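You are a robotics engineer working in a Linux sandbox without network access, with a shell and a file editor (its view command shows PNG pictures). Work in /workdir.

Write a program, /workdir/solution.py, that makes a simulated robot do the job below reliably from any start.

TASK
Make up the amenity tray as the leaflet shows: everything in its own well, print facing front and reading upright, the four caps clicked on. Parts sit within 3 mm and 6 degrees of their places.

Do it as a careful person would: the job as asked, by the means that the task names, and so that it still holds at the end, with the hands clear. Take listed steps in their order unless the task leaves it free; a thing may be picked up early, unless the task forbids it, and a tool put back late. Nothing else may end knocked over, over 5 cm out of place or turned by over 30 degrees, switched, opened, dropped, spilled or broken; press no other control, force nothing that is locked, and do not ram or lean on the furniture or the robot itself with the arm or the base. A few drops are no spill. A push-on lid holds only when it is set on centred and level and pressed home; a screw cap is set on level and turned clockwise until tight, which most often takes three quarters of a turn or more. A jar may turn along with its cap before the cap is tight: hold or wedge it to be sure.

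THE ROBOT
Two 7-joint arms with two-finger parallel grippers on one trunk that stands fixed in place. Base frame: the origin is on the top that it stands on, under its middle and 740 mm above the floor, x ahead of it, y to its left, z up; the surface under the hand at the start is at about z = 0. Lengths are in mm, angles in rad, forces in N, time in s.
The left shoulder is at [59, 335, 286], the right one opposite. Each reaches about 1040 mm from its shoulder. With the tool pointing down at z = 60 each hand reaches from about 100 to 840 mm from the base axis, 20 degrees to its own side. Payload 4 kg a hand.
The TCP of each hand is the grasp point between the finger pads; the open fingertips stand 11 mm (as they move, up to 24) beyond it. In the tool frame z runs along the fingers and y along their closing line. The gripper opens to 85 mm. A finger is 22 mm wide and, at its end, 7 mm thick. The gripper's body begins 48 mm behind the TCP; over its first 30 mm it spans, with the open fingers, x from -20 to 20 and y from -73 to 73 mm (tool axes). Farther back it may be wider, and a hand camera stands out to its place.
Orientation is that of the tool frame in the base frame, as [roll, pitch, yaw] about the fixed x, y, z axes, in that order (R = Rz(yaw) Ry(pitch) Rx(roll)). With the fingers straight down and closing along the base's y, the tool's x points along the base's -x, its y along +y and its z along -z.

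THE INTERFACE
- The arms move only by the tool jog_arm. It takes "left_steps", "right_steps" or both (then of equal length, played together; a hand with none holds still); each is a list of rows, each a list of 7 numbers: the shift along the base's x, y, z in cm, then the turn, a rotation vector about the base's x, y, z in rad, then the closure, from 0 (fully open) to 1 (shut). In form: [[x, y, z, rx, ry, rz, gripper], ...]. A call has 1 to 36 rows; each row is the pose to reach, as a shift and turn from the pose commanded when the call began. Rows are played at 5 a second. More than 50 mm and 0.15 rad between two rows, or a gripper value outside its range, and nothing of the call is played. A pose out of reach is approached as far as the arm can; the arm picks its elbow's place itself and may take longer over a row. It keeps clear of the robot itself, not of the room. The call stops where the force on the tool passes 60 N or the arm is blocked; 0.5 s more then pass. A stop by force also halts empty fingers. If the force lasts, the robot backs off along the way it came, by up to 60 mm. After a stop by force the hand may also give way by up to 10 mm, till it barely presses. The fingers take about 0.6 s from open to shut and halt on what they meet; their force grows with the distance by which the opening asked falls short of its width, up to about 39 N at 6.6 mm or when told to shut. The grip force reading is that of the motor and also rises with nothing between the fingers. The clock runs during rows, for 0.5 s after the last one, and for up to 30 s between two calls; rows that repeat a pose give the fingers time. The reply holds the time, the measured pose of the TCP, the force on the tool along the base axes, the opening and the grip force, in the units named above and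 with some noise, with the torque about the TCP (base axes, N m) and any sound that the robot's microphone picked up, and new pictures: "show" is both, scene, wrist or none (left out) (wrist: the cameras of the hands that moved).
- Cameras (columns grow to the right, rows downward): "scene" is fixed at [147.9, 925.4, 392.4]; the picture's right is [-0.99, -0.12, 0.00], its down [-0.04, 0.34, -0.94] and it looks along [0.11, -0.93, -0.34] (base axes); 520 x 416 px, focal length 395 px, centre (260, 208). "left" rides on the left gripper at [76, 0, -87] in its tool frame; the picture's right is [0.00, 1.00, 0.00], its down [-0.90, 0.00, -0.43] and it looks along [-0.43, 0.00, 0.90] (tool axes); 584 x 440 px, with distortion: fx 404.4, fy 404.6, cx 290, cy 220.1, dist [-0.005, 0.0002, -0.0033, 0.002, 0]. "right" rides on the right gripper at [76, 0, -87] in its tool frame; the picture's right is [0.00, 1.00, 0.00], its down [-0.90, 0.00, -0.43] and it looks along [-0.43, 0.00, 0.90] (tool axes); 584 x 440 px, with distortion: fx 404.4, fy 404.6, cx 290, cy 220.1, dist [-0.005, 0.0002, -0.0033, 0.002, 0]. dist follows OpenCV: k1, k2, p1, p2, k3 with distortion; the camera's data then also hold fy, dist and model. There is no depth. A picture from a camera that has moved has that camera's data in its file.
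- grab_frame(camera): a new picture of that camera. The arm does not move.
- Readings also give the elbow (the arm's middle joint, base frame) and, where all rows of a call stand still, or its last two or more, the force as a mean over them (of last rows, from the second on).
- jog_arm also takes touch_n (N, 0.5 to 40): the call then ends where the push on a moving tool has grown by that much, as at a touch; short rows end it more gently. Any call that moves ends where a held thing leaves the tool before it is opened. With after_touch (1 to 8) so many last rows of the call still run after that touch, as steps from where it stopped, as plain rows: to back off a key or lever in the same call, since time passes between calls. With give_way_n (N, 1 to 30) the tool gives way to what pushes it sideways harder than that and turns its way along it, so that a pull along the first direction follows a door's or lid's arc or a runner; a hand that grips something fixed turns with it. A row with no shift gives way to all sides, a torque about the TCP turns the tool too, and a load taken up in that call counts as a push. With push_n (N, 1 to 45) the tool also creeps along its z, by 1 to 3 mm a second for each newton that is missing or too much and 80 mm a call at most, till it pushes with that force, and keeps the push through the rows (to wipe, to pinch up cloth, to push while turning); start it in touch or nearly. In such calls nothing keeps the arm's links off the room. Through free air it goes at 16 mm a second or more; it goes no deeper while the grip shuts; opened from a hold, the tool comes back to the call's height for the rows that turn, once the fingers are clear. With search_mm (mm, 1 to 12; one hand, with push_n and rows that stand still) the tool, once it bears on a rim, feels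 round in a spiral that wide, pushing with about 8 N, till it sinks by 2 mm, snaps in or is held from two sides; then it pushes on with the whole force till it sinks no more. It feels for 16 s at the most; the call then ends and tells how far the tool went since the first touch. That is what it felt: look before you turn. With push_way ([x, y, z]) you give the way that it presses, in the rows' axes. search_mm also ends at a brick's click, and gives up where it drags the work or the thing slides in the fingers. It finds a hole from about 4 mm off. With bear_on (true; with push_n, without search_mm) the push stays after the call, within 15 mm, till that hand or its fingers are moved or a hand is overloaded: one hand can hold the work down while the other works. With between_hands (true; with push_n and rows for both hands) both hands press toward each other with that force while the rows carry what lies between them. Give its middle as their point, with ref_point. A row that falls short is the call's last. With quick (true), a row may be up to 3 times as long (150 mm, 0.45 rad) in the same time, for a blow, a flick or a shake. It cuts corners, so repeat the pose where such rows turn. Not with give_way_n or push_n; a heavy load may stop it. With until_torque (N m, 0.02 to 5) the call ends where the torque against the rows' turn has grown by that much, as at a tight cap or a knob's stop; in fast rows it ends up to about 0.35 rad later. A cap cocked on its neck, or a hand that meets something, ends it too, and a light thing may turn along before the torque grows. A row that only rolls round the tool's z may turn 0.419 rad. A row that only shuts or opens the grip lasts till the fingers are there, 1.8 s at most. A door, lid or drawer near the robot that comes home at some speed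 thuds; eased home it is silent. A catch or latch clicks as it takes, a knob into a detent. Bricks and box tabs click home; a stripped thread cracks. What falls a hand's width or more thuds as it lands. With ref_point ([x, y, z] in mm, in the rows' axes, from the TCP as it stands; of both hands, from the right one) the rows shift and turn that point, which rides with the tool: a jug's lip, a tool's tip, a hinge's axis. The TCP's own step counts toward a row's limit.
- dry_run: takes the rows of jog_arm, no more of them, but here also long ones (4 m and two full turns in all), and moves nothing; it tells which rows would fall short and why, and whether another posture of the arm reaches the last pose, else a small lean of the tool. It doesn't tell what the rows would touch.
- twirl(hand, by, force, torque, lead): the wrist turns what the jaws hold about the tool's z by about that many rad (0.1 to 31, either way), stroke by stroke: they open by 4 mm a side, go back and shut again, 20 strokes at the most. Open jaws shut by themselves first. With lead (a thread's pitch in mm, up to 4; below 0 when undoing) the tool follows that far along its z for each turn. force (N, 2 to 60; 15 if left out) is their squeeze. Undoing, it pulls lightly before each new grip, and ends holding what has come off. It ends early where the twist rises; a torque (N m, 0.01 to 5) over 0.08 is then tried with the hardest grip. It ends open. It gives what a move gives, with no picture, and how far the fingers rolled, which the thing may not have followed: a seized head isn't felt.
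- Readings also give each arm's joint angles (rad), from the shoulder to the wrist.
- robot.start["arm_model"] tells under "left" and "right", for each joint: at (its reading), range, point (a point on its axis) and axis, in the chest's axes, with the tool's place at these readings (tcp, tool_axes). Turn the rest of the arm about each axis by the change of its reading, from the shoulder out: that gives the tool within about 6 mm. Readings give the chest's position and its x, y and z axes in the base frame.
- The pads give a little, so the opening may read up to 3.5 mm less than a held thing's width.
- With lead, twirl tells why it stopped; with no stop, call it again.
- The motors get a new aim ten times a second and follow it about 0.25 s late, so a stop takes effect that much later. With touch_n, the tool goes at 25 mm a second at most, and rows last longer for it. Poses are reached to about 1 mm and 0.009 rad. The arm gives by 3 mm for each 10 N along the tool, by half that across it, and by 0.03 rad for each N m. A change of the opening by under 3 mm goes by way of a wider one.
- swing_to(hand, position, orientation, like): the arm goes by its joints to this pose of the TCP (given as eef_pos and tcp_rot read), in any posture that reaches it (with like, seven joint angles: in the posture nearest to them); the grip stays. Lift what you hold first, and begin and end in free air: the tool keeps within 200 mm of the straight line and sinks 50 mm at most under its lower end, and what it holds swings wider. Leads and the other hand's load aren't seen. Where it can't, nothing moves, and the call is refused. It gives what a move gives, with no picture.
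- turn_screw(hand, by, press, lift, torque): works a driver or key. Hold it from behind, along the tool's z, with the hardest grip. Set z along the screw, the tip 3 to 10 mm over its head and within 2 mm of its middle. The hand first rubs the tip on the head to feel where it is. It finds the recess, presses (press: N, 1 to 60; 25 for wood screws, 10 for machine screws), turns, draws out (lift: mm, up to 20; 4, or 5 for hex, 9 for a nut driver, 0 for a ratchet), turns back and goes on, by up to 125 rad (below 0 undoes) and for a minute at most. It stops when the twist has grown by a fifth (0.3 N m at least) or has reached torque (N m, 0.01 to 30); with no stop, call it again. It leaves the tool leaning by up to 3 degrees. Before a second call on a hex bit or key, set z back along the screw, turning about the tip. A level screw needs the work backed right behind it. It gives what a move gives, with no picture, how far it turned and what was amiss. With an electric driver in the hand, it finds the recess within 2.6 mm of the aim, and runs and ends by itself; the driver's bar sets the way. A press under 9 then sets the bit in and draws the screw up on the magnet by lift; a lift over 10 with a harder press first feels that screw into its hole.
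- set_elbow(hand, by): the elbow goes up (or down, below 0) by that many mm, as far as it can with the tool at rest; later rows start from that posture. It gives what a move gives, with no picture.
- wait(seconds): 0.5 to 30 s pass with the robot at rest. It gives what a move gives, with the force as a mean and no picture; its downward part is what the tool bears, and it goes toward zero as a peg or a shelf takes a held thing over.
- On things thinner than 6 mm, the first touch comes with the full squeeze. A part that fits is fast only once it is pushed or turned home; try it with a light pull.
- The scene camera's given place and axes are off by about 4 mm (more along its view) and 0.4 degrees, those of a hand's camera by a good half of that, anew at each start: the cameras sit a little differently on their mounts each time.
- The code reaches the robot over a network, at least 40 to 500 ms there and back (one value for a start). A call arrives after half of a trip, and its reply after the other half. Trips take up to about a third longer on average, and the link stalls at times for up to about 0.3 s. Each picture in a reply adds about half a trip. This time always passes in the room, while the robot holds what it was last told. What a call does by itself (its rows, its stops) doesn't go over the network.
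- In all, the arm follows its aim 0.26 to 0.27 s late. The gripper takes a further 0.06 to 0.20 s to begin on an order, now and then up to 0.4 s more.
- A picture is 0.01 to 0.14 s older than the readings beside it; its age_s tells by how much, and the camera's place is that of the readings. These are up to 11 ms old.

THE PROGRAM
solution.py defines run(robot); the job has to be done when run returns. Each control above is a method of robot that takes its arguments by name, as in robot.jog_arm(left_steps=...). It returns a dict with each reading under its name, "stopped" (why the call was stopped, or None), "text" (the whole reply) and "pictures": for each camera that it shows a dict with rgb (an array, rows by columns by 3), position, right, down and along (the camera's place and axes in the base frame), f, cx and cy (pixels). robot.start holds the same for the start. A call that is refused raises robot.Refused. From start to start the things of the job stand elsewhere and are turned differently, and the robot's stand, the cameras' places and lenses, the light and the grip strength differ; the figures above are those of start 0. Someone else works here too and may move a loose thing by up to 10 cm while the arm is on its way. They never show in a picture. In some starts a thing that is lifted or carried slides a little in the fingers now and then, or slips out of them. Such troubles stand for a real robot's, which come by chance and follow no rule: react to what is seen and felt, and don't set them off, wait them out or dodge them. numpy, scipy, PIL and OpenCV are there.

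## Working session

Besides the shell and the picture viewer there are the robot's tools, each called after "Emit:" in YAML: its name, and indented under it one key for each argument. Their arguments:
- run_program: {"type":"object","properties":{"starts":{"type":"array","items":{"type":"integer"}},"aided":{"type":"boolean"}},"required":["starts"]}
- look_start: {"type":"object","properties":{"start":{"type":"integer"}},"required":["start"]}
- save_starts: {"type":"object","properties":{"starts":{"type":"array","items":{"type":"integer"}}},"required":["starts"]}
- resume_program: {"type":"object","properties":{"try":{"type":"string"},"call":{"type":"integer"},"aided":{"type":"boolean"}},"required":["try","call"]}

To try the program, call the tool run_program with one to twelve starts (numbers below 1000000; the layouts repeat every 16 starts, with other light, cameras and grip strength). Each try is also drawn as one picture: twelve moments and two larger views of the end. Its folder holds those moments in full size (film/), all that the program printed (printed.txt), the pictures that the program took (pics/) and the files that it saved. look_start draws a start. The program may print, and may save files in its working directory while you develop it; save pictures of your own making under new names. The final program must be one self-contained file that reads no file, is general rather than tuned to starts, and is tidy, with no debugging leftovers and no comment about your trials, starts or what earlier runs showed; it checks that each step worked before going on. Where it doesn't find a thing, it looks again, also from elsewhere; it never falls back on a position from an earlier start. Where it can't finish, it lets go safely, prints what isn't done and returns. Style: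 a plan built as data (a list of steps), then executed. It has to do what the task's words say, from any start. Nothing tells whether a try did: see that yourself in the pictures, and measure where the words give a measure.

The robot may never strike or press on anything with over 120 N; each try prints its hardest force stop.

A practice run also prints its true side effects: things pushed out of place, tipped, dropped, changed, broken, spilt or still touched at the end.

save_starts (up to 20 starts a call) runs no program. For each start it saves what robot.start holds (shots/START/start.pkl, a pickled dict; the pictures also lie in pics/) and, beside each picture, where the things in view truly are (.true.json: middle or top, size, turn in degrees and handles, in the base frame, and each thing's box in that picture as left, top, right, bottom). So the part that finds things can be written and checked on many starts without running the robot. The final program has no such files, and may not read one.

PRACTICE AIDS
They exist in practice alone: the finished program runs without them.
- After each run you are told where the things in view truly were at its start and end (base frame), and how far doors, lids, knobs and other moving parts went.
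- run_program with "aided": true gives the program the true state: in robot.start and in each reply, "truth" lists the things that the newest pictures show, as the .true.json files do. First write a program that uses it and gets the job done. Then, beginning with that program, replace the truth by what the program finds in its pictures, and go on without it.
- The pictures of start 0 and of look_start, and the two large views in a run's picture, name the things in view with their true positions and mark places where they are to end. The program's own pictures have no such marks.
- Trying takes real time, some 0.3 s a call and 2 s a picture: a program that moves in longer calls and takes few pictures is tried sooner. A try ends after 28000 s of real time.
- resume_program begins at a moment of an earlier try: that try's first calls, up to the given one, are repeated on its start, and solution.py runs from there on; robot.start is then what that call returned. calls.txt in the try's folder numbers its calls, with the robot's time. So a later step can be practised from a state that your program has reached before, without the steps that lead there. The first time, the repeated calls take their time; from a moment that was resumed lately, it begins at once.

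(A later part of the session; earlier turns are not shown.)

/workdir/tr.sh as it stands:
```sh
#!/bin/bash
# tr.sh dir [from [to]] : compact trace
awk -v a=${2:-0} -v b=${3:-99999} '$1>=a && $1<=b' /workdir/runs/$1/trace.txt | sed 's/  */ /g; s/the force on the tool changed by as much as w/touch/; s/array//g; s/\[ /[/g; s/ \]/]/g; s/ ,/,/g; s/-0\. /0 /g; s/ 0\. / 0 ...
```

```bash
cd /workdir && ./tr.sh 010_start0 368 392; echo; ./tr.sh 010_start2 250 268; echo; ./tr.sh 010_start3 45 205; tail -8 runs/010_start3/calls.txt; echo; ./tr.sh 010_start4 55 128 | grep -v -E 'tray|print|DROP|LAND'; echo; ./tr.sh 010_start5 48 60; ./tr.sh 010_start5 232 250; echo; ./tr.sh 010_start6 285 294;  echo; ./tr.sh 010_start7 318 332
```

```text
 368 79 tray [0.43 -0.17 0.04] 0.92
 368 79 sight [308.91 -101. 6. 0 0 -81.28] moved [0.19 0.52 -0.13] mark 2.00 sup 1.00 TRUE-EST [1.1 0 0.1] yaw -179.7 tilt 0
 368 79 ===== yellow soap t=609.6
 368 79 hold ('right', 42, ([354.02, -399.05, 33.73, 0., 0., -52.71]), ([0., 0., 33.73, -0., -0., -90.]))
 372 80 sight [355.72 -397.72 0 0 0 -140.47] moved [-2.16 -0.03 2.24] mark 1.82 sup 1.00 TRUE-EST [-0.7 0.7 0.2] yaw -0.5 tilt 0
 372 80 sight [355.73 -397.71 0 0 0 -140.44] moved [0.51 -0.61 -0.44] mark 1.82 sup 1.00 TRUE-EST [-0.7 0.7 0.2] yaw -0.6 tilt 0
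 379 80 PRINT yellow soap: the fingers closed to 0.1 mm
 382 81 sight [355.65 -397.84 0 0 0 -140.52] moved [0.14 0.05 -0.05] mark 1.82 sup 1.00 TRUE-EST [-0.6 0.8 0.2] yaw -0.5 tilt 0
 382 81 sight [355.65 -397.84 0 0 0 -140.51] moved [0.62 -0.68 -0.51] mark 1.82 sup 1.00 TRUE-EST [-0.6 0.8 0.2] yaw -0.5 tilt 0
 382 81 hold ('right', 42, ([355.65, -397.84, 33.73, 0., 0., -50.52]), ([0., 0., 33.73, 0., 0., 90.]))
 384 82 sight [355.76 -397.95 0 0 0 -140.44] moved [-0.02 0.16 0.08] mark 1.82 sup 1.00 TRUE-EST [-0.8 1. 0.2] yaw -0.6 tilt 0
 384 82 sight [355.77 -397.96 0 0 0 -140.44] moved [0.54 -0.61 -0.44] mark 1.82 sup 1.00 TRUE-EST [-0.8 1. 0.2] yaw -0.6 tilt 0
 391 82 PRINT yellow soap: the fingers closed to 0.0 mm

 254 60 tray [-0.9 -0.15 0.1] 0.90
 254 60 sight [384.79 -119.1 6. 0 0 -90.24] moved [-0.41 0.1 -0.33] mark 1.82 sup 1.00 TRUE-EST [1.2 0.1 0.] yaw 0.2 tilt 0
 254 60 print [0. 0 0.] 0.86 TRUE-EST [1.2 0.1 0.] yaw 0.2 tilt 0
 254 60 ===== left glass t=492.1
 254 60 hold ('right', 56, ([531.18, -441.7, 75.8, 0., 0., 15.]), ([0., 0., 75.8, 0., 0., 30.]))
 258 61 sight [532.04 -442.01 0 0 0 0.] moved [0.85 -0.31 0.] mark 1.14 sup 1.00 TRUE-EST [0 0 0.5] yaw -173.0 tilt 0
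 258 61 sight [532.04 -442.01 0 0 0 0.] moved [0.04 -0.47 0.] mark 1.14 sup 1.00 TRUE-EST [0 0 0.5] yaw -173.0 tilt 0
 261 61 PRINT left glass: the fingers closed to 0.0 mm
 264 62 sight [532.74 -443.13 0 0 0 0.] moved [0.71 -1.11 0.] mark 0.11 sup 0.10 TRUE-EST [-40.7 -46.9 0.5] yaw -170.0 tilt 0
 264 62 sight [491.2 -489.38 0 0 0 0.] moved [0.17 0.51 0.] mark 1.13 sup 0.99 TRUE-EST [0.8 -0.6 0.5] yaw -170.0 tilt 0
 264 62 hold ('right', 56, ([491.2, -489.38, 75.8, 0., 0., 15.]), ([0., 0., 75.8, 0., 0., 150.]))
 266 63 sight [491.33 -489.37 0 0 0 0.] moved [0.13 0 0.] mark 1.14 sup 1.00 TRUE-EST [0.7 -0.6 0.5] yaw -170.0 tilt 0
 266 63 sight [491.33 -489.37 0 0 0 0.] moved [-0.35 -0.6 0.] mark 1.14 sup 1.00 TRUE-EST [0.7 -0.6 0.5] yaw -170.0 tilt 0

 48 17 tray [1.41 1.54 -0.15] 0.97
 48 17 survey [([0.93, -1.1, -3.52, 0.02, 0.1, -0.27]), ([-1.06, 0.74, -1.91, 0.03, -0.34, -0.14])] [268.69 -65.63 100.57] missing []
 48 17 ===== shampoo t=93.0
 51 18 sight [272.02 459.25 0 0 0 0.] moved [0.51 0.78 0.] mark 1.32 sup 0.92 TRUE-EST [1. -1.2 0.] yaw 166.0 tilt 0
 51 18 sight [272.02 459.27 0 0 0 0.] moved [0.67 -3.48 0.] mark 1.32 sup 0.92 TRUE-EST [1. -1.3 0.] yaw 166.0 tilt 0
 51 18 sight [272.02 459.25 0 0 0 0.] moved [0.66 10.96 0.] mark 1.32 sup 0.92 TRUE-EST [1. -1.3 0.] yaw 166.0 tilt 0
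 51 18 print [0. 0 27.] 0.01 TRUE-EST [1. -1.2 0.] yaw 139.0 tilt 0
 54 19 sight [271.93 457.9 0 0 0 137.51] moved [-0.85 1.05 0.] mark 1.27 sup 0.89 TRUE-EST [1.1 0.1 0.] yaw 28.5 tilt 0
 54 19 sight [261.98 446.37 0 0 0 0.] moved [1.75 2.74 0.] mark 0.91 sup 0.64 TRUE-EST [11. 11.6 -0.] yaw 166.0 tilt 0
 54 19 sight [271.93 457.9 0 0 0 0.] moved [-7.78 -7.2 0.] mark 1.28 sup 0.90 TRUE-EST [1.1 0.1 -0.] yaw 166.0 tilt 0
 54 19 print [0. 0 31.] 0.79 TRUE-EST [1.1 0.1 0.] yaw -2.5 tilt 0
 201 20 sight [272.12 457.78 0 0 0 168.51] moved [-0.21 0.08 0.] mark 1.36 sup 0.95 TRUE-EST [0.9 0.2 0.] yaw -2.5 tilt 0
 201 20 sight [268.5 444.74 0 0 0 0.] moved [-1.47 0.16 0.] mark 0.61 sup 0.42 TRUE-EST [4.5 13.3 -0.] yaw 166.0 tilt 0
 201 20 sight [272.15 457.77 0 0 0 0.] moved [-2.35 -10.02 0.] mark 1.38 sup 0.97 TRUE-EST [0.9 0.2 0.] yaw 166.0 tilt 0
 201 20 print [0. 0 -2.] 0.77 TRUE-EST [0.9 0.2 0.] yaw -0.5 tilt 0
 201 20 hold ('left', 30, ([272.03, 461.29, 53.08, -11.58, -11.89, -87.94]), ([0.91, -3.39, 53.08, 13.73, -10.54, 104.32]))
 203 21 sight [272.63 457.7 0 0 0 166.51] moved [-0.52 -0.04 0.] mark 1.36 sup 0.95 TRUE-EST [0.4 0.3 0.] yaw -0.5 tilt 0
 203 21 sight [272.67 457.7 0 0 0 0.] moved [0.18 -9.2 0.] mark 1.31 sup 0.92 TRUE-EST [0.3 0.3 -0.] yaw 166.0 tilt 0
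 205 21 CRASH Traceback (most recent call last):
198 163.4 s dry_run
199 163.7 s dry_run
200 164.1 s dry_run
201 166.5 s jog_arm
202 167.8 s dry_run
203 169.8 s jog_arm
204 172.4 s jog_arm
205 173.5 s jog_arm

 55 19 sight [95.19 175.91 0 0 0 59.5] moved [-0.66 0.26 0.] mark 1.26 sup 0.88 TRUE-EST [-0.2 0.1 0.] yaw 40.5 tilt 0
 55 19 sight [82.99 182.2 0 0 0 0.] moved [0.54 1.63 0.] mark 0.63 sup 0.44 TRUE-EST [12. -6.2 0.] yaw 100.0 tilt 0
 55 19 sight [95.18 175.92 0 0 0 0.] moved [-8.28 7.54 0.] mark 1.30 sup 0.91 TRUE-EST [-0.2 0.1 0.] yaw 100.0 tilt 0
 58 20 sight [95. 175.24 0 0 0 102.] moved [-0.62 0.33 0.] mark 1.28 sup 0.89 TRUE-EST [0 0.8 0.] yaw -2.0 tilt 0
 58 20 sight [95.04 175.24 0 0 0 0.] moved [-10.73 -1.53 0.] mark 1.28 sup 0.90 TRUE-EST [0 0.8 0.] yaw 100.0 tilt 0
 58 20 hold ('right', 30, ([95., 175.24, 53.54, -0., -0., -170.5]), ([0., 0., 53.54, 0., 0., 90.]))
 62 21 sight [93.97 176.86 0 0 0 99.5] moved [1.77 0.74 0.] mark 1.17 sup 0.82 TRUE-EST [1. -0.9 0.] yaw 0.5 tilt 0
 62 21 sight [93.97 176.86 0 0 0 0.] moved [7.84 1.52 0.] mark 1.15 sup 0.81 TRUE-EST [1. -0.9 0.] yaw 100.0 tilt 0
 62 21 sight [93.99 176.87 0 0 0 0.] moved [-5.81 -0.66 0.] mark 1.14 sup 0.80 TRUE-EST [1. -0.9 0.] yaw 100.0 tilt 0
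 68 21 PRINT shampoo: the right hand has no clear way
 84 25 SKIP KeyError()
 84 25 ===== conditioner t=161.8
 88 26 sight [243.11 328.46 0 0 0 0.] moved [0.22 -0.51 0.] mark 1.19 sup 0.83 TRUE-EST [-0.1 0.5 0.] yaw -74.0 tilt 0
 88 26 sight [243.11 328.47 0 0 0 0.] moved [0.8 -1.27 0.] mark 1.17 sup 0.82 TRUE-EST [-0.1 0.5 0.] yaw -74.0 tilt 0
 88 26 sight [243.11 328.45 0 0 0 0.] moved [0.87 -8.82 0.] mark 1.19 sup 0.84 TRUE-EST [-0.1 0.6 0.] yaw -74.0 tilt 0
 88 26 sight [243.08 328.15 0 0 0 0.] moved [0.7 5.62 0.] mark 1.23 sup 0.86 TRUE-EST [-0.1 0.9 0.] yaw -74.0 tilt 0
 91 27 sight [242.67 328.92 0 0 0 137.51] moved [0.65 -0.04 0.] mark 1.12 sup 0.78 TRUE-EST [0.3 0.1 0.] yaw 148.5 tilt 0
 91 27 sight [94.71 175.81 0 0 0 0.] moved [-7.41 -6.72 0.] mark 1.35 sup 0.94 TRUE-EST [148.3 153.2 0.] yaw -74.0 tilt 0
 91 27 sight [85.88 166.45 0 0 0 0.] moved [2.64 4.19 0.] mark 0.76 sup 0.53 TRUE-EST [157.1 162.5 0.] yaw -74.0 tilt 0
 91 27 sight [111.27 193.34 0 0 0 0.] moved [-8.03 -7.65 0.] mark 0.77 sup 0.54 TRUE-EST [131.7 135.7 0.] yaw -74.0 tilt 0
 91 27 sight [242.67 328.86 0 0 0 0.] moved [0.33 1.11 0.] mark 1.13 sup 0.79 TRUE-EST [0.3 0.1 -0.] yaw -74.0 tilt 0
 91 27 sight [242.71 328.88 0 0 0 0.] moved [5.62 6.89 0.] mark 1.09 sup 0.77 TRUE-EST [0.3 0.1 -0.] yaw -74.0 tilt 0
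 91 27 sight [242.72 328.89 0 0 0 0.] moved [-4.66 -4.37 0.] mark 1.09 sup 0.77 TRUE-EST [0.3 0.1 0.] yaw -74.0 tilt 0
 94 28 sight [94.98 176.65 0 0 0 99.01] moved [0.78 -0.39 0.] mark 1.27 sup 0.89 TRUE-EST [148. 152.4 0.] yaw -173.0 tilt 0
 94 28 sight [94.98 176.65 0 0 0 0.] moved [-5.92 -1.38 0.] mark 1.27 sup 0.89 TRUE-EST [148. 152.3 0.] yaw -74.0 tilt 0
 94 28 sight [94.98 176.65 0 0 0 0.] moved [9.91 4.48 0.] mark 1.27 sup 0.89 TRUE-EST [148. 152.3 0.] yaw -74.0 tilt 0
 94 28 sight [95.11 176.67 0 0 0 0.] moved [-20.25 -6.71 0.] mark 1.20 sup 0.84 TRUE-EST [147.9 152.3 0.] yaw -74.0 tilt 0
 94 28 hold ('right', 30, ([94.98, 176.65, 53.54, -0., -0., -168.49]), ([0., 0., 53.54, 0., 0., 90.]))
 98 29 sight [93.38 178.02 0 0 0 101.51] moved [1.67 1.29 0.] mark 0.78 sup 0.69 TRUE-EST [149.6 151. 0.] yaw -175.5 tilt 0
 98 29 sight [93.29 178. 0 0 0 0.] moved [-2.11 -0.02 0.] mark 0.76 sup 0.69 TRUE-EST [149.7 151. 0.] yaw -74.0 tilt 0
 98 29 sight [93.26 177.98 0 0 0 0.] moved [6.26 1.6 0.] mark 0.73 sup 0.66 TRUE-EST [149.7 151. 0.] yaw -74.0 tilt 0
 98 29 sight [93.4 178.01 0 0 0 0.] moved [-10.1 -1.6 0.] mark 0.77 sup 0.69 TRUE-EST [149.6 151. 0.] yaw -74.0 tilt 0
 98 29 PRINT conditioner: it is no longer where it was
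 101 30 sight [94.08 178.22 0 0 0 101.51] moved [1.72 0.56 0.] mark 0.19 sup 0.91 TRUE-EST [148.9 150.8 0.] yaw -175.5 tilt 0
 105 31 sight [241.77 330.2 0 0 0 0.] moved [1.25 -1.61 0.] mark 1.22 sup 0.86 TRUE-EST [1.2 -1.2 0.] yaw -74.0 tilt 0
 110 32 sight [243.11 328.92 0 0 0 0.] moved [1.34 -1.27 0.] mark 1.10 sup 0.77 TRUE-EST [-0.1 0.1 0.] yaw -74.0 tilt 0
 110 32 sight [243.1 328.84 0 0 0 0.] moved [0.67 -1.47 0.] mark 1.09 sup 0.76 TRUE-EST [-0.1 0.2 0.] yaw -74.0 tilt 0
 110 32 sight [243.11 328.87 0 0 0 0.] moved [0.77 -8.05 0.] mark 1.10 sup 0.77 TRUE-EST [-0.1 0.1 0.] yaw -74.0 tilt 0
 110 32 sight [243.11 328.72 0 0 0 0.] moved [0.59 4.77 0.] mark 1.13 sup 0.79 TRUE-EST [-0.1 0.3 0.] yaw -74.0 tilt 0
 113 33 sight [242.4 328.39 0 0 0 -32.] moved [-0.32 -0.82 0.] mark 1.22 sup 0.85 TRUE-EST [0.6 0.6 0.] yaw -42.0 tilt 0
 113 33 sight [242.4 328.43 0 0 0 0.] moved [0.26 -1.5 0.] mark 1.26 sup 0.88 TRUE-EST [0.6 0.6 0.] yaw -74.0 tilt 0
 113 33 sight [242.39 328.39 0 0 0 0.] moved [-4.12 -8.63 0.] mark 1.26 sup 0.88 TRUE-EST [0.6 0.6 0.] yaw -74.0 tilt 0
 113 33 sight [242.22 328.16 0 0 0 0.] moved [4.31 5.11 0.] mark 1.22 sup 0.86 TRUE-EST [0.8 0.8 0.] yaw -74.0 tilt 0
 116 34 sight [242.83 329.25 0 0 0 105.51] moved [0.71 -0.64 0.] mark 0.93 sup 0.65 TRUE-EST [0.2 -0.3 0.] yaw -179.5 tilt 0
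 116 34 sight [94.56 176.21 0 0 0 0.] moved [-9.6 -5.72 0.] mark 1.27 sup 0.89 TRUE-EST [148.4 152.8 0.] yaw -74.0 tilt 0
 116 34 sight [94.11 175.93 0 0 0 0.] moved [16.27 11.85 0.] mark 1.27 sup 0.89 TRUE-EST [148.9 153.1 0.] yaw -74.0 tilt 0
 116 34 sight [242.91 329.21 0 0 0 0.] moved [0.99 1.12 0.] mark 0.94 sup 0.66 TRUE-EST [0.1 -0.2 0.] yaw -74.0 tilt 0
 116 34 sight [242.92 329.22 0 0 0 0.] moved [8.8 3.36 0.] mark 0.94 sup 0.66 TRUE-EST [0.1 -0.2 -0.] yaw -74.0 tilt 0
 116 34 sight [242.92 329.22 0 0 0 0.] moved [-6.44 -1.01 0.] mark 0.94 sup 0.66 TRUE-EST [0.1 -0.2 -0.] yaw -74.0 tilt 0
 116 34 hold ('right', 30, ([94.56, 176.21, 53.54, -0., -0., -169.99]), ([0., 0., 53.54, 0., 0., 90.]))
 120 35 sight [93.18 178.25 0 0 0 100.01] moved [2.24 1. 0.] mark 0.89 sup 0.83 TRUE-EST [149.8 150.7 0.] yaw -174.0 tilt 0
 120 35 sight [93.3 178.29 0 0 0 0.] moved [-3.57 -0.04 0.] mark 0.86 sup 0.79 TRUE-EST [149.7 150.7 0.] yaw -74.0 tilt 0
 120 35 sight [93.2 178.28 0 0 0 0.] moved [6.85 1.79 0.] mark 0.89 sup 0.82 TRUE-EST [149.8 150.7 0.] yaw -74.0 tilt 0
 120 35 sight [93.3 178.29 0 0 0 0.] moved [-13.64 -1.81 0.] mark 0.86 sup 0.79 TRUE-EST [149.7 150.7 0.] yaw -74.0 tilt 0
 128 35 PRINT conditioner: the right hand has no clear way

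 48 17 tray [-0.77 1.27 0.13] 0.94
 48 17 survey [([0.61, 1.21, 1.08, -0.01, -0.15, 0.05]), ([0.5, 0.17, -1.82, 0.06, -0.01, -0.09])] [320.71 -49.25 -89.85] missing []
 48 17 ===== shampoo t=88.1
 51 18 sight [670. 280.85 0 0 0 137.51] moved [0.14 1.47 0.] mark 1.31 sup 0.91 TRUE-EST [0. 0.1 -0.] yaw 164.5 tilt 0
 51 18 sight [669.97 280.86 0 0 0 0.] moved [2.69 5.53 0.] mark 1.24 sup 0.87 TRUE-EST [0. 0.1 0.] yaw -58.0 tilt 0
 51 18 sight [669.98 280.88 0 0 0 0.] moved [-3.36 -4.79 0.] mark 1.25 sup 0.88 TRUE-EST [0. 0.1 0.] yaw -58.0 tilt 0
 51 18 print [0. 0 67.] 0.00 TRUE-EST [0. 0.1 -0.] yaw 97.5 tilt 0
 55 19 sight [670.94 281. 0 0 0 -84.98] moved [-0.06 0.95 0.] mark 1.31 sup 0.91 TRUE-EST [-0.9 0 -0.] yaw 27.0 tilt 0
 55 19 sight [686.05 282.05 0 0 0 0.] moved [-2.12 -2.1 0.] mark 0.90 sup 0.63 TRUE-EST [-16. -1.1 0.] yaw -58.0 tilt 0
 55 19 sight [670.96 281. 0 0 0 0.] moved [10.63 -0.74 0.] mark 1.34 sup 0.94 TRUE-EST [-1. 0 0.] yaw -58.0 tilt 0
 55 19 print [0. 0 28.5] 0.77 TRUE-EST [-0.9 0 -0.] yaw -1.5 tilt 0
 58 20 sight [671.12 281.77 0 0 0 -56.48] moved [-0.54 0.58 0.] mark 1.28 sup 0.90 TRUE-EST [-1.1 -0.8 -0.] yaw -1.5 tilt 0
 58 20 sight [683.88 290.06 0 0 0 0.] moved [-2.28 -2.61 0.] mark 0.78 sup 0.54 TRUE-EST [-13.9 -9.1 0.] yaw -58.0 tilt 0
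 58 20 sight [671.11 281.78 0 0 0 0.] moved [9.89 5.57 0.] mark 1.31 sup 0.92 TRUE-EST [-1.1 -0.8 -0.] yaw -58.0 tilt 0
 58 20 print [0. 0 -0.5] 0.80 TRUE-EST [-1.1 -0.8 -0.] yaw -1.0 tilt 0
 58 20 hold ('left', 30, ([671.12, 281.77, 53.54, -0., -0., -146.98]), ([0., 0., 53.54, -0., -0., -90.]))
 58 20 PRINT shampoo: the left hand has no clear way
 58 20 hold ('left', 30, ([671.12, 281.77, 53.54, -0., -0., -146.98]), ([0., 0., 53.54, -0., -0., -90.]))
 58 20 PRINT shampoo: the left hand has no clear way
 58 20 hold ('left', 30, ([671.12, 281.77, 53.54, -0., -0., -146.98]), ([0., 0., 53.54, -0., -0., -90.]))
 58 20 PRINT shampoo: the left hand has no clear way
 58 20 SKIP Trouble('the shampoo could not be put in its place')
 58 20 ===== conditioner t=112.6
 233 57 load [0.66 -0.25 0.07 0.06 -0.06 0.] sup 0.88 w 55.00 TRUE-EST [1.2 0.3 0.] yaw -104.3 tilt 0
 233 57 tray [0.12 0.3 0.04] 0.89
 235 57 move {'touch_n': 3} [-0.13 1.65 0.37 0.13 0.11 0.23] w 55.00 touch {'clock': 467.7}
 238 58 tray [0.01 0.1 -0.04] 0.96
 238 58 sight [371.12 -134.44 6. 0 0 -89.95] moved [-0.51 1.56 0.] mark 0.37 sup 0.96 TRUE-EST [0.9 0.4 0.5] yaw -104.1 tilt 0
 238 58 ===== right glass t=472.8
 238 58 hold ('right', 56, ([460.08, -413.83, 75.8, 0., 0., -60.]), ([0., 0., 75.8, 0., 0., 30.]))
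 240 59 sight [460.16 -413.54 0 0 0 0.] moved [0.08 0.29 0.] mark 1.13 sup 0.99 TRUE-EST [0.8 -0.5 0.5] yaw 86.0 tilt 0
 240 59 sight [460.16 -413.54 0 0 0 0.] moved [-0.56 -0.52 0.] mark 1.13 sup 0.99 TRUE-EST [0.8 -0.5 0.5] yaw 86.0 tilt 0
 243 59 PRINT right glass: the fingers closed to 0.1 mm
 246 60 sight [458.66 -416.02 0 0 0 0.] moved [-1.5 -2.47 0.] mark 0.07 sup 0.06 TRUE-EST [71.3 -2. 0.5] yaw 86.0 tilt 0
 246 60 sight [529.66 -418. 0 0 0 0.] moved [-0.4 0.44 0.] mark 1.07 sup 0.94 TRUE-EST [0.3 0 0.5] yaw 86.0 tilt 0
 246 60 hold ('right', 56, ([529.66, -418., 75.8, 0., 0., -60.]), ([0., 0., 75.8, 0., 0., 30.]))
 248 61 sight [529.4 -417.98 0 0 0 0.] moved [-0.26 0.02 0.] mark 1.14 sup 1.00 TRUE-EST [0.6 0 0.5] yaw 86.0 tilt 0
 248 61 sight [529.4 -417.98 0 0 0 0.] moved [-0.19 -0.24 0.] mark 1.14 sup 1.00 TRUE-EST [0.6 0 0.5] yaw 86.0 tilt 0

 286 66 sight [397.26 176.1 0 0 0 -68.37] moved [-2.46 -1.49 -0.13] mark 2.00 sup 1.00 TRUE-EST [0.7 -1.1 0.] yaw -0.6 tilt 0
 286 66 sight [397.24 176.15 0 0 0 -68.37] moved [2.06 0.52 -0.37] mark 1.99 sup 1.00 TRUE-EST [0.8 -1.1 0.] yaw -0.6 tilt 0
 286 66 sight [395.95 179.39 0 0 0 -68.36] moved [4.35 1.99 -0.36] mark 1.63 sup 0.82 TRUE-EST [2. -4.4 0.] yaw -0.6 tilt 0
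 286 66 sight [397.25 176.1 0 0 0 -68.37] moved [-3.53 -0.89 -0.37] mark 2.00 sup 1.00 TRUE-EST [0.7 -1.1 0.] yaw -0.6 tilt 0
 292 67 load [0.68 -0.57 -2.95 0.01 -0.03 -0.11] sup 0.99 w 23.80 TRUE-EST [0. -0.8 2.1] yaw -0.5 tilt 0
 294 68 tray [-0.62 0.48 -0.03] 0.46
 294 68 PRINT white dental kit: the tray is not where it was
 294 68 DROP at [234.96 -61.5 151.91] w 23.80

 322 76 sight [306.59 -521.13 0 0 0 -76.85] moved [0.16 0.8 -0.02] mark 1.64 sup 0.82 TRUE-EST [0.4 0.1 0.2] yaw 179.8 tilt 0
 322 76 sight [306.59 -521.14 0 0 0 -76.84] moved [-0.45 2.44 -0.84] mark 1.64 sup 0.82 TRUE-EST [0.4 0.1 0.2] yaw 179.8 tilt 0
 322 76 sight [306.6 -521.13 0 0 0 -76.84] moved [-0.52 -1.58 -0.84] mark 1.64 sup 0.82 TRUE-EST [0.4 0.1 0.2] yaw 179.8 tilt 0
 322 76 sight [306.6 -521.13 0 0 0 -76.85] moved [-0.38 6.54 -0.85] mark 1.64 sup 0.82 TRUE-EST [0.4 0.1 0.2] yaw 179.8 tilt 0
 324 76 move {'touch_n': 5} [306. -521.5 41. -0.21 -0.41 -166.88] w 72.20 touch {'clock': 574.7}
 324 76 PRINT soap dish: the fingers met something on the way
 327 77 sight [307.69 -525.82 0 0 0 -73.8] moved [4.81 0 3.05] mark 0.00 sup 0.21 TRUE-EST [10.3 -58.2 0.2] yaw 179.8 tilt 0
 327 77 sight [317.73 -584.58 0 0 0 -73.72] moved [-2.55 3.15 2.28] mark 1.67 sup 0.84 TRUE-EST [0.3 0.6 0.2] yaw 179.7 tilt 0
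 327 77 sight [317.72 -584.59 0 0 0 -73.72] moved [-4.52 8.55 2.28] mark 1.72 sup 0.86 TRUE-EST [0.3 0.6 0.2] yaw 179.7 tilt 0
 327 77 sight [317.74 -584.58 0 0 0 -73.72] moved [-0.62 -2.13 2.28] mark 1.65 sup 0.83 TRUE-EST [0.3 0.6 0.2] yaw 179.7 tilt 0
 327 77 hold ('right', 56, ([317.72, -584.59, 34.3, -0., -0., -163.72]), ([0., 0., 34.3, -0., -0., -90.]))
 329 78 sight [317.57 -584.55 0 0 0 -73.76] moved [-0.08 -0.14 -0.04] mark 1.65 sup 0.82 TRUE-EST [0.4 0.5 0.2] yaw 179.8 tilt 0
 329 78 sight [317.56 -584.55 0 0 0 -73.75] moved [-0.53 2.47 -1.75] mark 1.63 sup 0.81 TRUE-EST [0.4 0.6 0.2] yaw 179.8 tilt 0
 329 78 sight [317.57 -584.55 0 0 0 -73.75] moved [-0.7 -2.19 -1.75] mark 1.64 sup 0.82 TRUE-EST [0.4 0.6 0.2] yaw 179.8 tilt 0
 329 78 sight [312.58 -586.01 0 0 0 -73.75] moved [-0.51 2.05 -1.75] mark 1.30 sup 0.65 TRUE-EST [5.4 2. 0.2] yaw 179.8 tilt 0
```

```bash
cd /workdir && ls && wc -l src/*.py && cat mk.sh && cat src/a_head.py src/b_things.py
```

```text
cam0.py
dev_common.py
dev_job.py
e1.py
e2.py
e3.py
e4.py
e5.py
e6.py
ed.py
lib0.py
logs.py
mk.sh
mont.py
off.py
pics
runs
shots
solution.py
src
start0
tr.sh
v
  181 src/a_head.py
  193 src/b_things.py
  140 src/c_view.py
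  128 src/d_fit.py
  160 src/e_find.py
   34 src/e_print.py
  133 src/f_arm.py
   71 src/g_plan.py
  100 src/h_room.py
  250 src/i_job.py
 1390 total
#!/bin/bash
# mk.sh [dev files...] : build solution.py
cd /workdir; cat src/*.py "$@" > solution.py
"""Make up the amenity tray as the leaflet shows.

The hand cameras are calibrated on the tray, the parts are found by colour and
fitted by their edges, and each one is then picked up, measured in the hand, set
into its well and checked. Lengths are in mm, angles in rad, poses are 4 x 4.
"""
import itertools
from contextlib import suppress
from dataclasses import dataclass
from functools import cached_property, lru_cache

import cv2
import numpy as np
from scipy import ndimage
from scipy.optimize import least_squares
from scipy.spatial.transform import Rotation

# ------------------------------------------------------------------ geometry

X, Y, Z = np.eye(3)
DOWN = np.diag([-1.0, 1.0, -1.0, 1.0])


class Trouble(Exception):
    """A step did not work; the message says what was seen or felt."""


def make_pose(axes, place):
    pose = np.eye(4)
    pose[:3, :3], pose[:3, 3] = axes, place
    return pose


def shift(x=0.0, y=0.0, z=0.0):
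    return make_pose(np.eye(3), (x, y, z))


def turn(vector):
    return make_pose(cv2.Rodrigues(np.asarray(vector, float))[0], 0.0)


def nudge(six):
    """The pose given by three shifts and a rotation vector."""
    return shift(*six[:3]) @ turn(six[3:])


def standing(x, y, yaw, z=0.0):
    return shift(x, y, z) @ turn(Z * yaw)


def inverse(pose):
    return make_pose(pose[:3, :3].T, -pose[:3, 3] @ pose[:3, :3])


def carry(pose, points):
    """Points of a frame (or of a stack of frames) in the frame above it."""
    return points @ np.swapaxes(pose[..., :3, :3], -1, -2) + (
        pose[:3, 3] if pose.ndim == 2 else pose[..., None, :3, 3])


def turn_vector(pose):
    return Rotation.from_matrix(pose[:3, :3]).as_rotvec()


def yaw_of(pose):
    """The turn about the vertical that is left when the lean is taken out."""
    return np.arctan2(pose[1, 0] - pose[0, 1], pose[0, 0] + pose[1, 1])


def lean_of(pose):
    return np.arccos(np.clip(pose[2, 2], -1.0, 1.0))


def wrap(angle):
    return (angle + np.pi) % (2 * np.pi) - np.pi


def length(vectors):
    return np.linalg.norm(vectors, axis=-1)


def unit(vectors):
    return vectors / np.maximum(length(vectors), 1e-9)[..., None]


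def compass(count):
    """So many level unit vectors, evenly spread."""
    angles = np.arange(count) * 2 * np.pi / count
    return np.c_[np.cos(angles), np.sin(angles), np.zeros(count)]


@dataclass
class Solid:
    """A box about its middle; its upright edges may be rounded, up to a cylinder."""
    pose: np.ndarray
    half: tuple
    radius: float = 0.0

    def moved(self, pose):
        return Solid(pose @ self.pose, self.half, self.radius)

    def distance(self, points):
        out = np.abs((points - self.pose[:3, 3]) @ self.pose[:3, :3]) - self.half
        a, b, up = out[..., 0] + self.radius, out[..., 1] + self.radius, out[..., 2]
        side = np.hypot(np.maximum(a, 0), np.maximum(b, 0)) + np.minimum(np.maximum(a, b), 0) - self.radius
        return np.hypot(np.maximum(side, 0), np.maximum(up, 0)) + np.minimum(np.maximum(side, up), 0)


def cylinder(radius, low, high, x=0.0, y=0.0):
    return Solid(shift(x, y, (low + high) / 2), (radius, radius, (high - low) / 2), radius)


def block(width, depth, height):
    return Solid(shift(z=height / 2), (width / 2, depth / 2, height / 2))


def clearance(points, radii, solids, enough=40.0):
    """The narrowest gap between balls and solids, as far as it is under `enough`."""
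    flat = points.reshape(-1, 3)
    low, high = flat.min(0), flat.max(0)
    gap = enough
    for solid in solids:
        middle = solid.pose[:3, 3]
        if length(middle - np.clip(middle, low, high)) - length(np.array(solid.half)) - np.max(radii) < gap:
            gap = min(gap, np.min(solid.distance(points) - radii))
    return gap


def outline(x, y, z, width, depth=None, spacing=4.0):
    """Points and tangents round a level rectangle, or round a circle if it has no depth."""
    if depth is None:
        out = compass(int(np.pi * width / spacing))
        return out * width / 2 + (x, y, z), np.cross(Z, out)
    corners = np.array([(-1, -1, 0), (1, -1, 0), (1, 1, 0), (-1, 1, 0)]) * (width / 2, depth / 2, 0) + (x, y, z)
    return joined(segment(a, b, spacing) for a, b in zip(corners, np.roll(corners, -1, 0)))


def segment(a, b, spacing):
    count = max(int(length(b - a) / spacing) - 1, 1)
    return np.linspace(a, b, count + 2)[1:-1], np.tile(unit(b - a), (count, 1))


def joined(pieces):
    return tuple(np.concatenate(column) for column in zip(*pieces))


# ------------------------------------------------------------------ the hand

FULL_OPENING = 85.0
CAMERA = np.array([76.0, 0.0, -87.0])


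def fingertip(opening):
    """How far the fingertips stand beyond the TCP; they swing on a 57.5 mm link."""
    return np.sqrt(57.5 ** 2 - (opening / 2 - 5.7) ** 2) - 33.2


@lru_cache(maxsize=None)
def hand_balls(opening):
    """The hand as balls in the tool frame: middles and radii."""
    pad, tip = opening / 2, fingertip(opening)
    half = [(x, pad + out, tip - back, 0.0) for x in (-11, -4, 4, 11)
            for out, back in ((0, 0), (7, 0), (0, 12), (0, 24), (13.5, 7), (13.5, 17), (13.5, 28), (13.5, 38))]
    for x in (-9, 9):
        half += [(x * 1.3, pad + 9, tip - 47, 9), (x, 0, -61, 13), (x, 18, -64, 13), (x, 38, -75, 13)]
        half += [(x, y, z, 9) for y, z in np.linspace((pad + 25, tip - 52), (64, -78), 4)]
    half += [(58, 28, -152, 25)]
    middle = [(83, 0, -100, 27), (-38, 0, -102, 30), (58, 0, -152, 25), (0, 0, -110, 42), (0, 0, -140, 44)]
    middle += [(0, 0, z, 52) for z in range(-175, -330, -35)]
    balls = np.vstack([half, np.array(half) * (1, -1, 1, 1), middle])
    return balls[:, :3], balls[:, 3]


def finger_solids(opening):
    """What the fingers hide from the hand's own camera, in the tool frame."""
    pad, tip = opening / 2, fingertip(opening)
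    return [solid for side in (-1, 1) for solid in (
        Solid(shift(0, side * (pad + 7), tip - 19), (12.5, 8.5, 20.5)),
        Solid(shift(0, side * (pad + 17), tip - 58), (21, 19, 21)))]


# ------------------------------------------------------------------ the things

TRAY_TOP, WELL_FLOOR = 18.0, 6.0
TABLE = Solid(shift(300, 0, -50), (1000, 1500, 50))
LEAFLET_SOLIDS = [Solid(turn(X * -0.524) @ shift(z=153), (216, 6, 159)), block(425, 193, 6).moved(shift(y=96)),
                  block(425, 20, 170).moved(shift(y=115))]
CARD_BLOCK, CARD_FOOT = block(80, 32, 14), 3.0
WELLS = [*((x, 58, 31.7) for x in (-170, -124, -78, -32)), (20, 66, 57.3, 3.5), (85, 50, 57.7), (157, 50, 57.7),
         (-100, -12, 171.7, 25.7), (-100, -64, 171.7, 25.7), (55, -42, 57.8, 77.8),
         (150, -18, 53.7, 21.7), (150, -68, 53.7, 21.7)]  # x, y, then diameter or width and depth
TRAY_EDGES = joined(outline(x, y, TRAY_TOP, *size) for x, y, *size in [(0, 0, 400, 190), *WELLS])
TRAY = block(400, 190, TRAY_TOP)


class Shape:
    """A surface through level rings (half width, half depth, corner radius, height), kept as its edges."""

    def __init__(self, rings, spacing=3.0):
        wide, deep, radius, _ = np.max(rings, 0)
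        arc = np.linspace(0, np.pi / 2, int(radius / 2) + 4 if radius else 1)
        grid = np.array([[(sx * (w - r) + r * np.cos(a), sy * (d - r) + r * np.sin(a), z)
                          for i, (sx, sy) in enumerate(((1, 1), (-1, 1), (-1, -1), (1, -1)))
                          for a in (arc[:-1] if radius == wide else arc) + i * np.pi / 2] for w, d, r, z in rings])
        onward = np.roll(grid, -1, 1)
        sides = unit(np.cross((onward - grid)[:-1], grid[1:] - grid[:-1]))
        faces = np.concatenate([[np.tile(-Z, (grid.shape[1], 1))], sides, [np.tile(Z, (grid.shape[1], 1))]])
        edges = [(grid[i, j], onward[i, j], faces[i + 1, j], faces[i, j]) for i, j in np.ndindex(grid.shape[:2])]
        edges += [(grid[i, j], grid[i + 1, j], sides[i, j - 1], sides[i, j]) for i, j in np.ndindex(sides.shape[:2])]
        self.points, self.tangents, self.left, self.right = joined(
            np.broadcast_arrays(*segment(a, b, spacing), left, right) for a, b, left, right in edges)
        self.sharp = np.sum(self.left * self.right, 1) < 0.55
        self.vertices = grid.reshape(-1, 3)
        self.size = np.array([2 * wide, 2 * deep, grid[..., 2].max()])
        self.middle = Z * self.size[2] / 2
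        self.round = radius == wide
        self.flips = [shift(*self.middle) @ turn(axis * np.pi) @ shift(*-self.middle) for axis in (0 * Z, Z, X, Y)]

    def edges(self, eye):
        """Points and tangents of the edges seen from a place in its frame, and which of them are its outline."""
        left, right = (np.sum(face * (eye - self.points), 1) > 0 for face in (self.left, self.right))
        keep = (left != right) | (self.sharp & left)
        return self.points[keep], (self.tangents * np.where(left, -1, 1)[:, None])[keep], (left != right)[keep]


def turned_shape(*profile):
    return Shape([(radius, radius, radius, height) for radius, height in profile])


def box_shape(width, depth, height):
    return Shape([(width / 2, depth / 2, 0, 0), (width / 2, depth / 2, 0, height)], spacing=min(3, depth / 3))


def pebble_shape(width, depth, height, radius):
    bulges = [(radius * np.sin(a), radius * (1 - np.cos(a))) for a in np.radians([20, 45, 70, 90])]
    rings = [(width / 2 - radius + out, depth / 2 - radius + out, out, z) for out, z in bulges]
    return Shape(rings + [(*ring, height - z) for *ring, z in rings[::-1]])


class Lettering:
    """Lines of print (text, half width, bottom, top) as a grid of spots on a face, flat or bent round a bottle."""
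    GRAIN = 0.5

    def __init__(self, face, lines, radius=1e6):
        _, halves, bottoms, tops = zip(*lines)
        across, up = np.meshgrid(np.arange(-max(halves) - 1, max(halves) + 1.1, self.GRAIN),
                                 np.arange(min(bottoms) - 2.5, max(tops) + 2.1, self.GRAIN))
        ink = np.zeros(across.shape)
        for text, half, bottom, top in lines:
            sheet = cv2.putText(np.zeros((200, 1000), np.uint8), text, (50, 130), cv2.FONT_HERSHEY_SIMPLEX, 3, 1, 12)
            left, upper, wide, high = cv2.boundingRect(sheet)
            ink += ndimage.map_coordinates(ndimage.gaussian_filter(sheet * (0.6 if text == "-" else 1.0), 3), (
                upper + (top - up) / (top - bottom) * high, left + (across + half) / (2 * half) * wide), order=1)
        self.ink = self.detail(ndimage.gaussian_filter(ink, 1))
        normals = np.dstack([np.sin(across / radius), 0 * up, np.cos(across / radius)])
        self.spots = carry(face, (normals - Z) * radius + up[..., None] * Y)
        self.normals = normals @ face[:3, :3].T
        self.face = face @ shift(y=up.mean())

    @staticmethod
    def detail(grid):
        """What is left of the grid's values without grain and shading."""
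        grid = ndimage.gaussian_filter(grid, 1)
        return grid - ndimage.gaussian_filter1d(grid, 6, axis=0)


def front_face(depth):
    return shift(y=-depth / 2) @ turn(X * np.pi / 2)


@dataclass(eq=False)
class Kind:
    """What parts of one sort share. Their frame has its origin under the middle, the print facing -y."""
    shape: Shape
    solids: list
    sure: tuple  # a sighting needs these shares of the outline and of the colour
    pinches: list  # closing direction, width, reluctance
    heights: tuple  # where it may be pinched, best first
    bite: float  # how far the fingertips go past that point
    lettering: Lettering = None
    turns: int = 1  # in how many turns it fits its place
    sink: float = TRAY_TOP - WELL_FLOOR  # how deep it goes into or over what takes it
    aside: float = 0.0  # the pinch is so far off the middle, to keep one end in the camera's view

    @cached_property
    def holds(self):
        """Ways to hold it: reluctance, width, and the tool's poses in its frame that are alike."""
        holds = []
        for (across, width, cost), (rank, height), lean in itertools.product(
                self.pinches, enumerate(self.heights), np.radians(range(-60, 61, 15))):
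            along = carry(turn(across * lean), -Z)
            tool = make_pose(np.c_[np.cross(across, along), across, along],
                             Z * height + np.cross(Z, across) * self.aside + along * (self.bite - fingertip(width)))
            points, radii = hand_balls(width)
            if clearance(carry(tool, points[radii > 0]), radii[radii > 0], self.solids) > 1:
                alike = [turn(Z * 2 * np.pi * i / self.turns) @ tool for i in range(self.turns)]
                holds.append((cost + rank + 8 * abs(lean), width, alike))
        return sorted(holds, key=lambda hold: hold[0])


BOTTLE = Kind(
    turned_shape((15, 0), (15, 54), (7, 72)), [cylinder(15, 0, 57), cylinder(8, 57, 72)], sure=(0.7, 0.3),
    pinches=[(way, 30, 1 + way[0]) for way in compass(24)], heights=(40, 47), bite=10,
    lettering=Lettering(turn(Z * -0.03) @ front_face(30), radius=15, lines=[
        ("Bramelune", 12.8, 41, 45), ("-", 7.5, 38.4, 39), ("-", 16, 31, 35.5), ("35 ml", 9.3, 23, 28.5)]))
CAP = Kind(
    turned_shape((11.4, 0), (11.4, 15)), [cylinder(11.5, 0, 15)], sure=(0.9, 0.55),
    pinches=[(X, 23, 0)], heights=(6.5, 9.5, 12), bite=4, turns=24, sink=10)
CARD = Kind(
    box_shape(56, 3, 70), [block(56, 3, 70)], sure=(0.55, 0.2),
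    pinches=[(Y, 3, 0), (-Y, 3, 0)], heights=(50, 60), bite=10,
    lettering=Lettering(front_face(3), [("Bramelune", 19.5, 53.5, 59.5), ("-", 11, 46.3, 47.3), ("WELCOME", 24, 30.5, 37.5)]))
GLASS = Kind(
    turned_shape((27, 0), (28, 85)), [cylinder(28, 0, 85)], sure=(0.88, 0.7),
    pinches=[(X, 56, 0)], heights=(68, 76), bite=12, turns=24)
KIT = Kind(
    box_shape(170, 24, 26), [block(170, 24, 26)], sure=(0.5, 0.5),
    pinches=[(Y, 24, 0), (-Y, 24, 0)], heights=(17.5, 20.5, 23), bite=3, aside=15,
    lettering=Lettering(shift(z=26), [("DENTAL KIT", 40, -5, 5)]))
DISH = Kind(
    Shape([(28, 38, 6, 0), (28, 38, 6, 25.7)]), [block(56, 76, 26)], sure=(0.5, 0.75),
    pinches=[(X, 56, 0), (Y, 76, 4)], heights=(17.5, 20.5, 23), bite=3, turns=2)
SOAP = Kind(
    pebble_shape(42, 62, 22, 5.4), [block(42, 62, 22)], sure=(0.55, 0.8),
    pinches=[(X, 42, 0), (Y, 62, 1)], heights=(14.5, 17, 20), bite=3, turns=2, sink=10)
BOX = Kind(
    box_shape(52, 20, 56), [block(52, 20, 56)], sure=(0.62, 0.5),
    pinches=[(Y, 20, 0), (-Y, 20, 0), (X, 52, 1.5), (-X, 52, 1.5)], heights=(40, 46, 51), bite=8,
    lettering=Lettering(front_face(20), [
        ("Bramelune", 18, 42.5, 48), ("-", 10.5, 36.3, 37.3), ("-", 22, 23, 30.5), ("-", 16, 8, 18)]))


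@dataclass(eq=False)
class Part:
    """A step of the plan, and what is known of its part so far."""
    name: str
    kind: Kind
    colour: str
    place: np.ndarray  # its pose on the tray
    rests_on: str = "tray"
    pose: np.ndarray = None
    last_place: np.ndarray = None
    in_view: bool = False
    print_seen: bool = False
    placed: bool = False

    @property
    def middle(self):
        return carry(self.pose, self.kind.shape.middle)

    @property
    def solids(self):
        return [] if self.pose is None else [solid.moved(self.pose) for solid in self.kind.solids]


def make_plan():
    """The leaflet's steps in their order."""
    bottles = [("shampoo", "orange", -170), ("conditioner", "cream", -124),
               ("bath gel", "green", -78), ("body lotion", "pink", -32)]
    return [
        *(Part(name, BOTTLE, colour, shift(x, 58, WELL_FLOOR)) for name, colour, x in bottles),
        *(Part(f"cap of the {name}", CAP, "black", shift(x, 58, WELL_FLOOR + 62), name) for name, _, x in bottles),
        Part("welcome card", CARD, "red", shift(20, 66, WELL_FLOOR)),
        Part("left glass", GLASS, "table", shift(85, 50, WELL_FLOOR)),
        Part("right glass", GLASS, "table", shift(157, 50, WELL_FLOOR)),
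        Part("blue dental kit", KIT, "blue", shift(-100, -12, WELL_FLOOR)),
        Part("white dental kit", KIT, "white", shift(-100, -64, WELL_FLOOR)),
        Part("soap dish", DISH, "white", shift(55, -42, WELL_FLOOR)),
        Part("yellow soap", SOAP, "yellow", shift(55, -42, WELL_FLOOR + 16), "soap dish"),
        Part("shower cap box", BOX, "teal", shift(150, -18, WELL_FLOOR)),
        Part("cotton pads box", BOX, "purple", shift(150, -68, WELL_FLOOR)),
    ]
```

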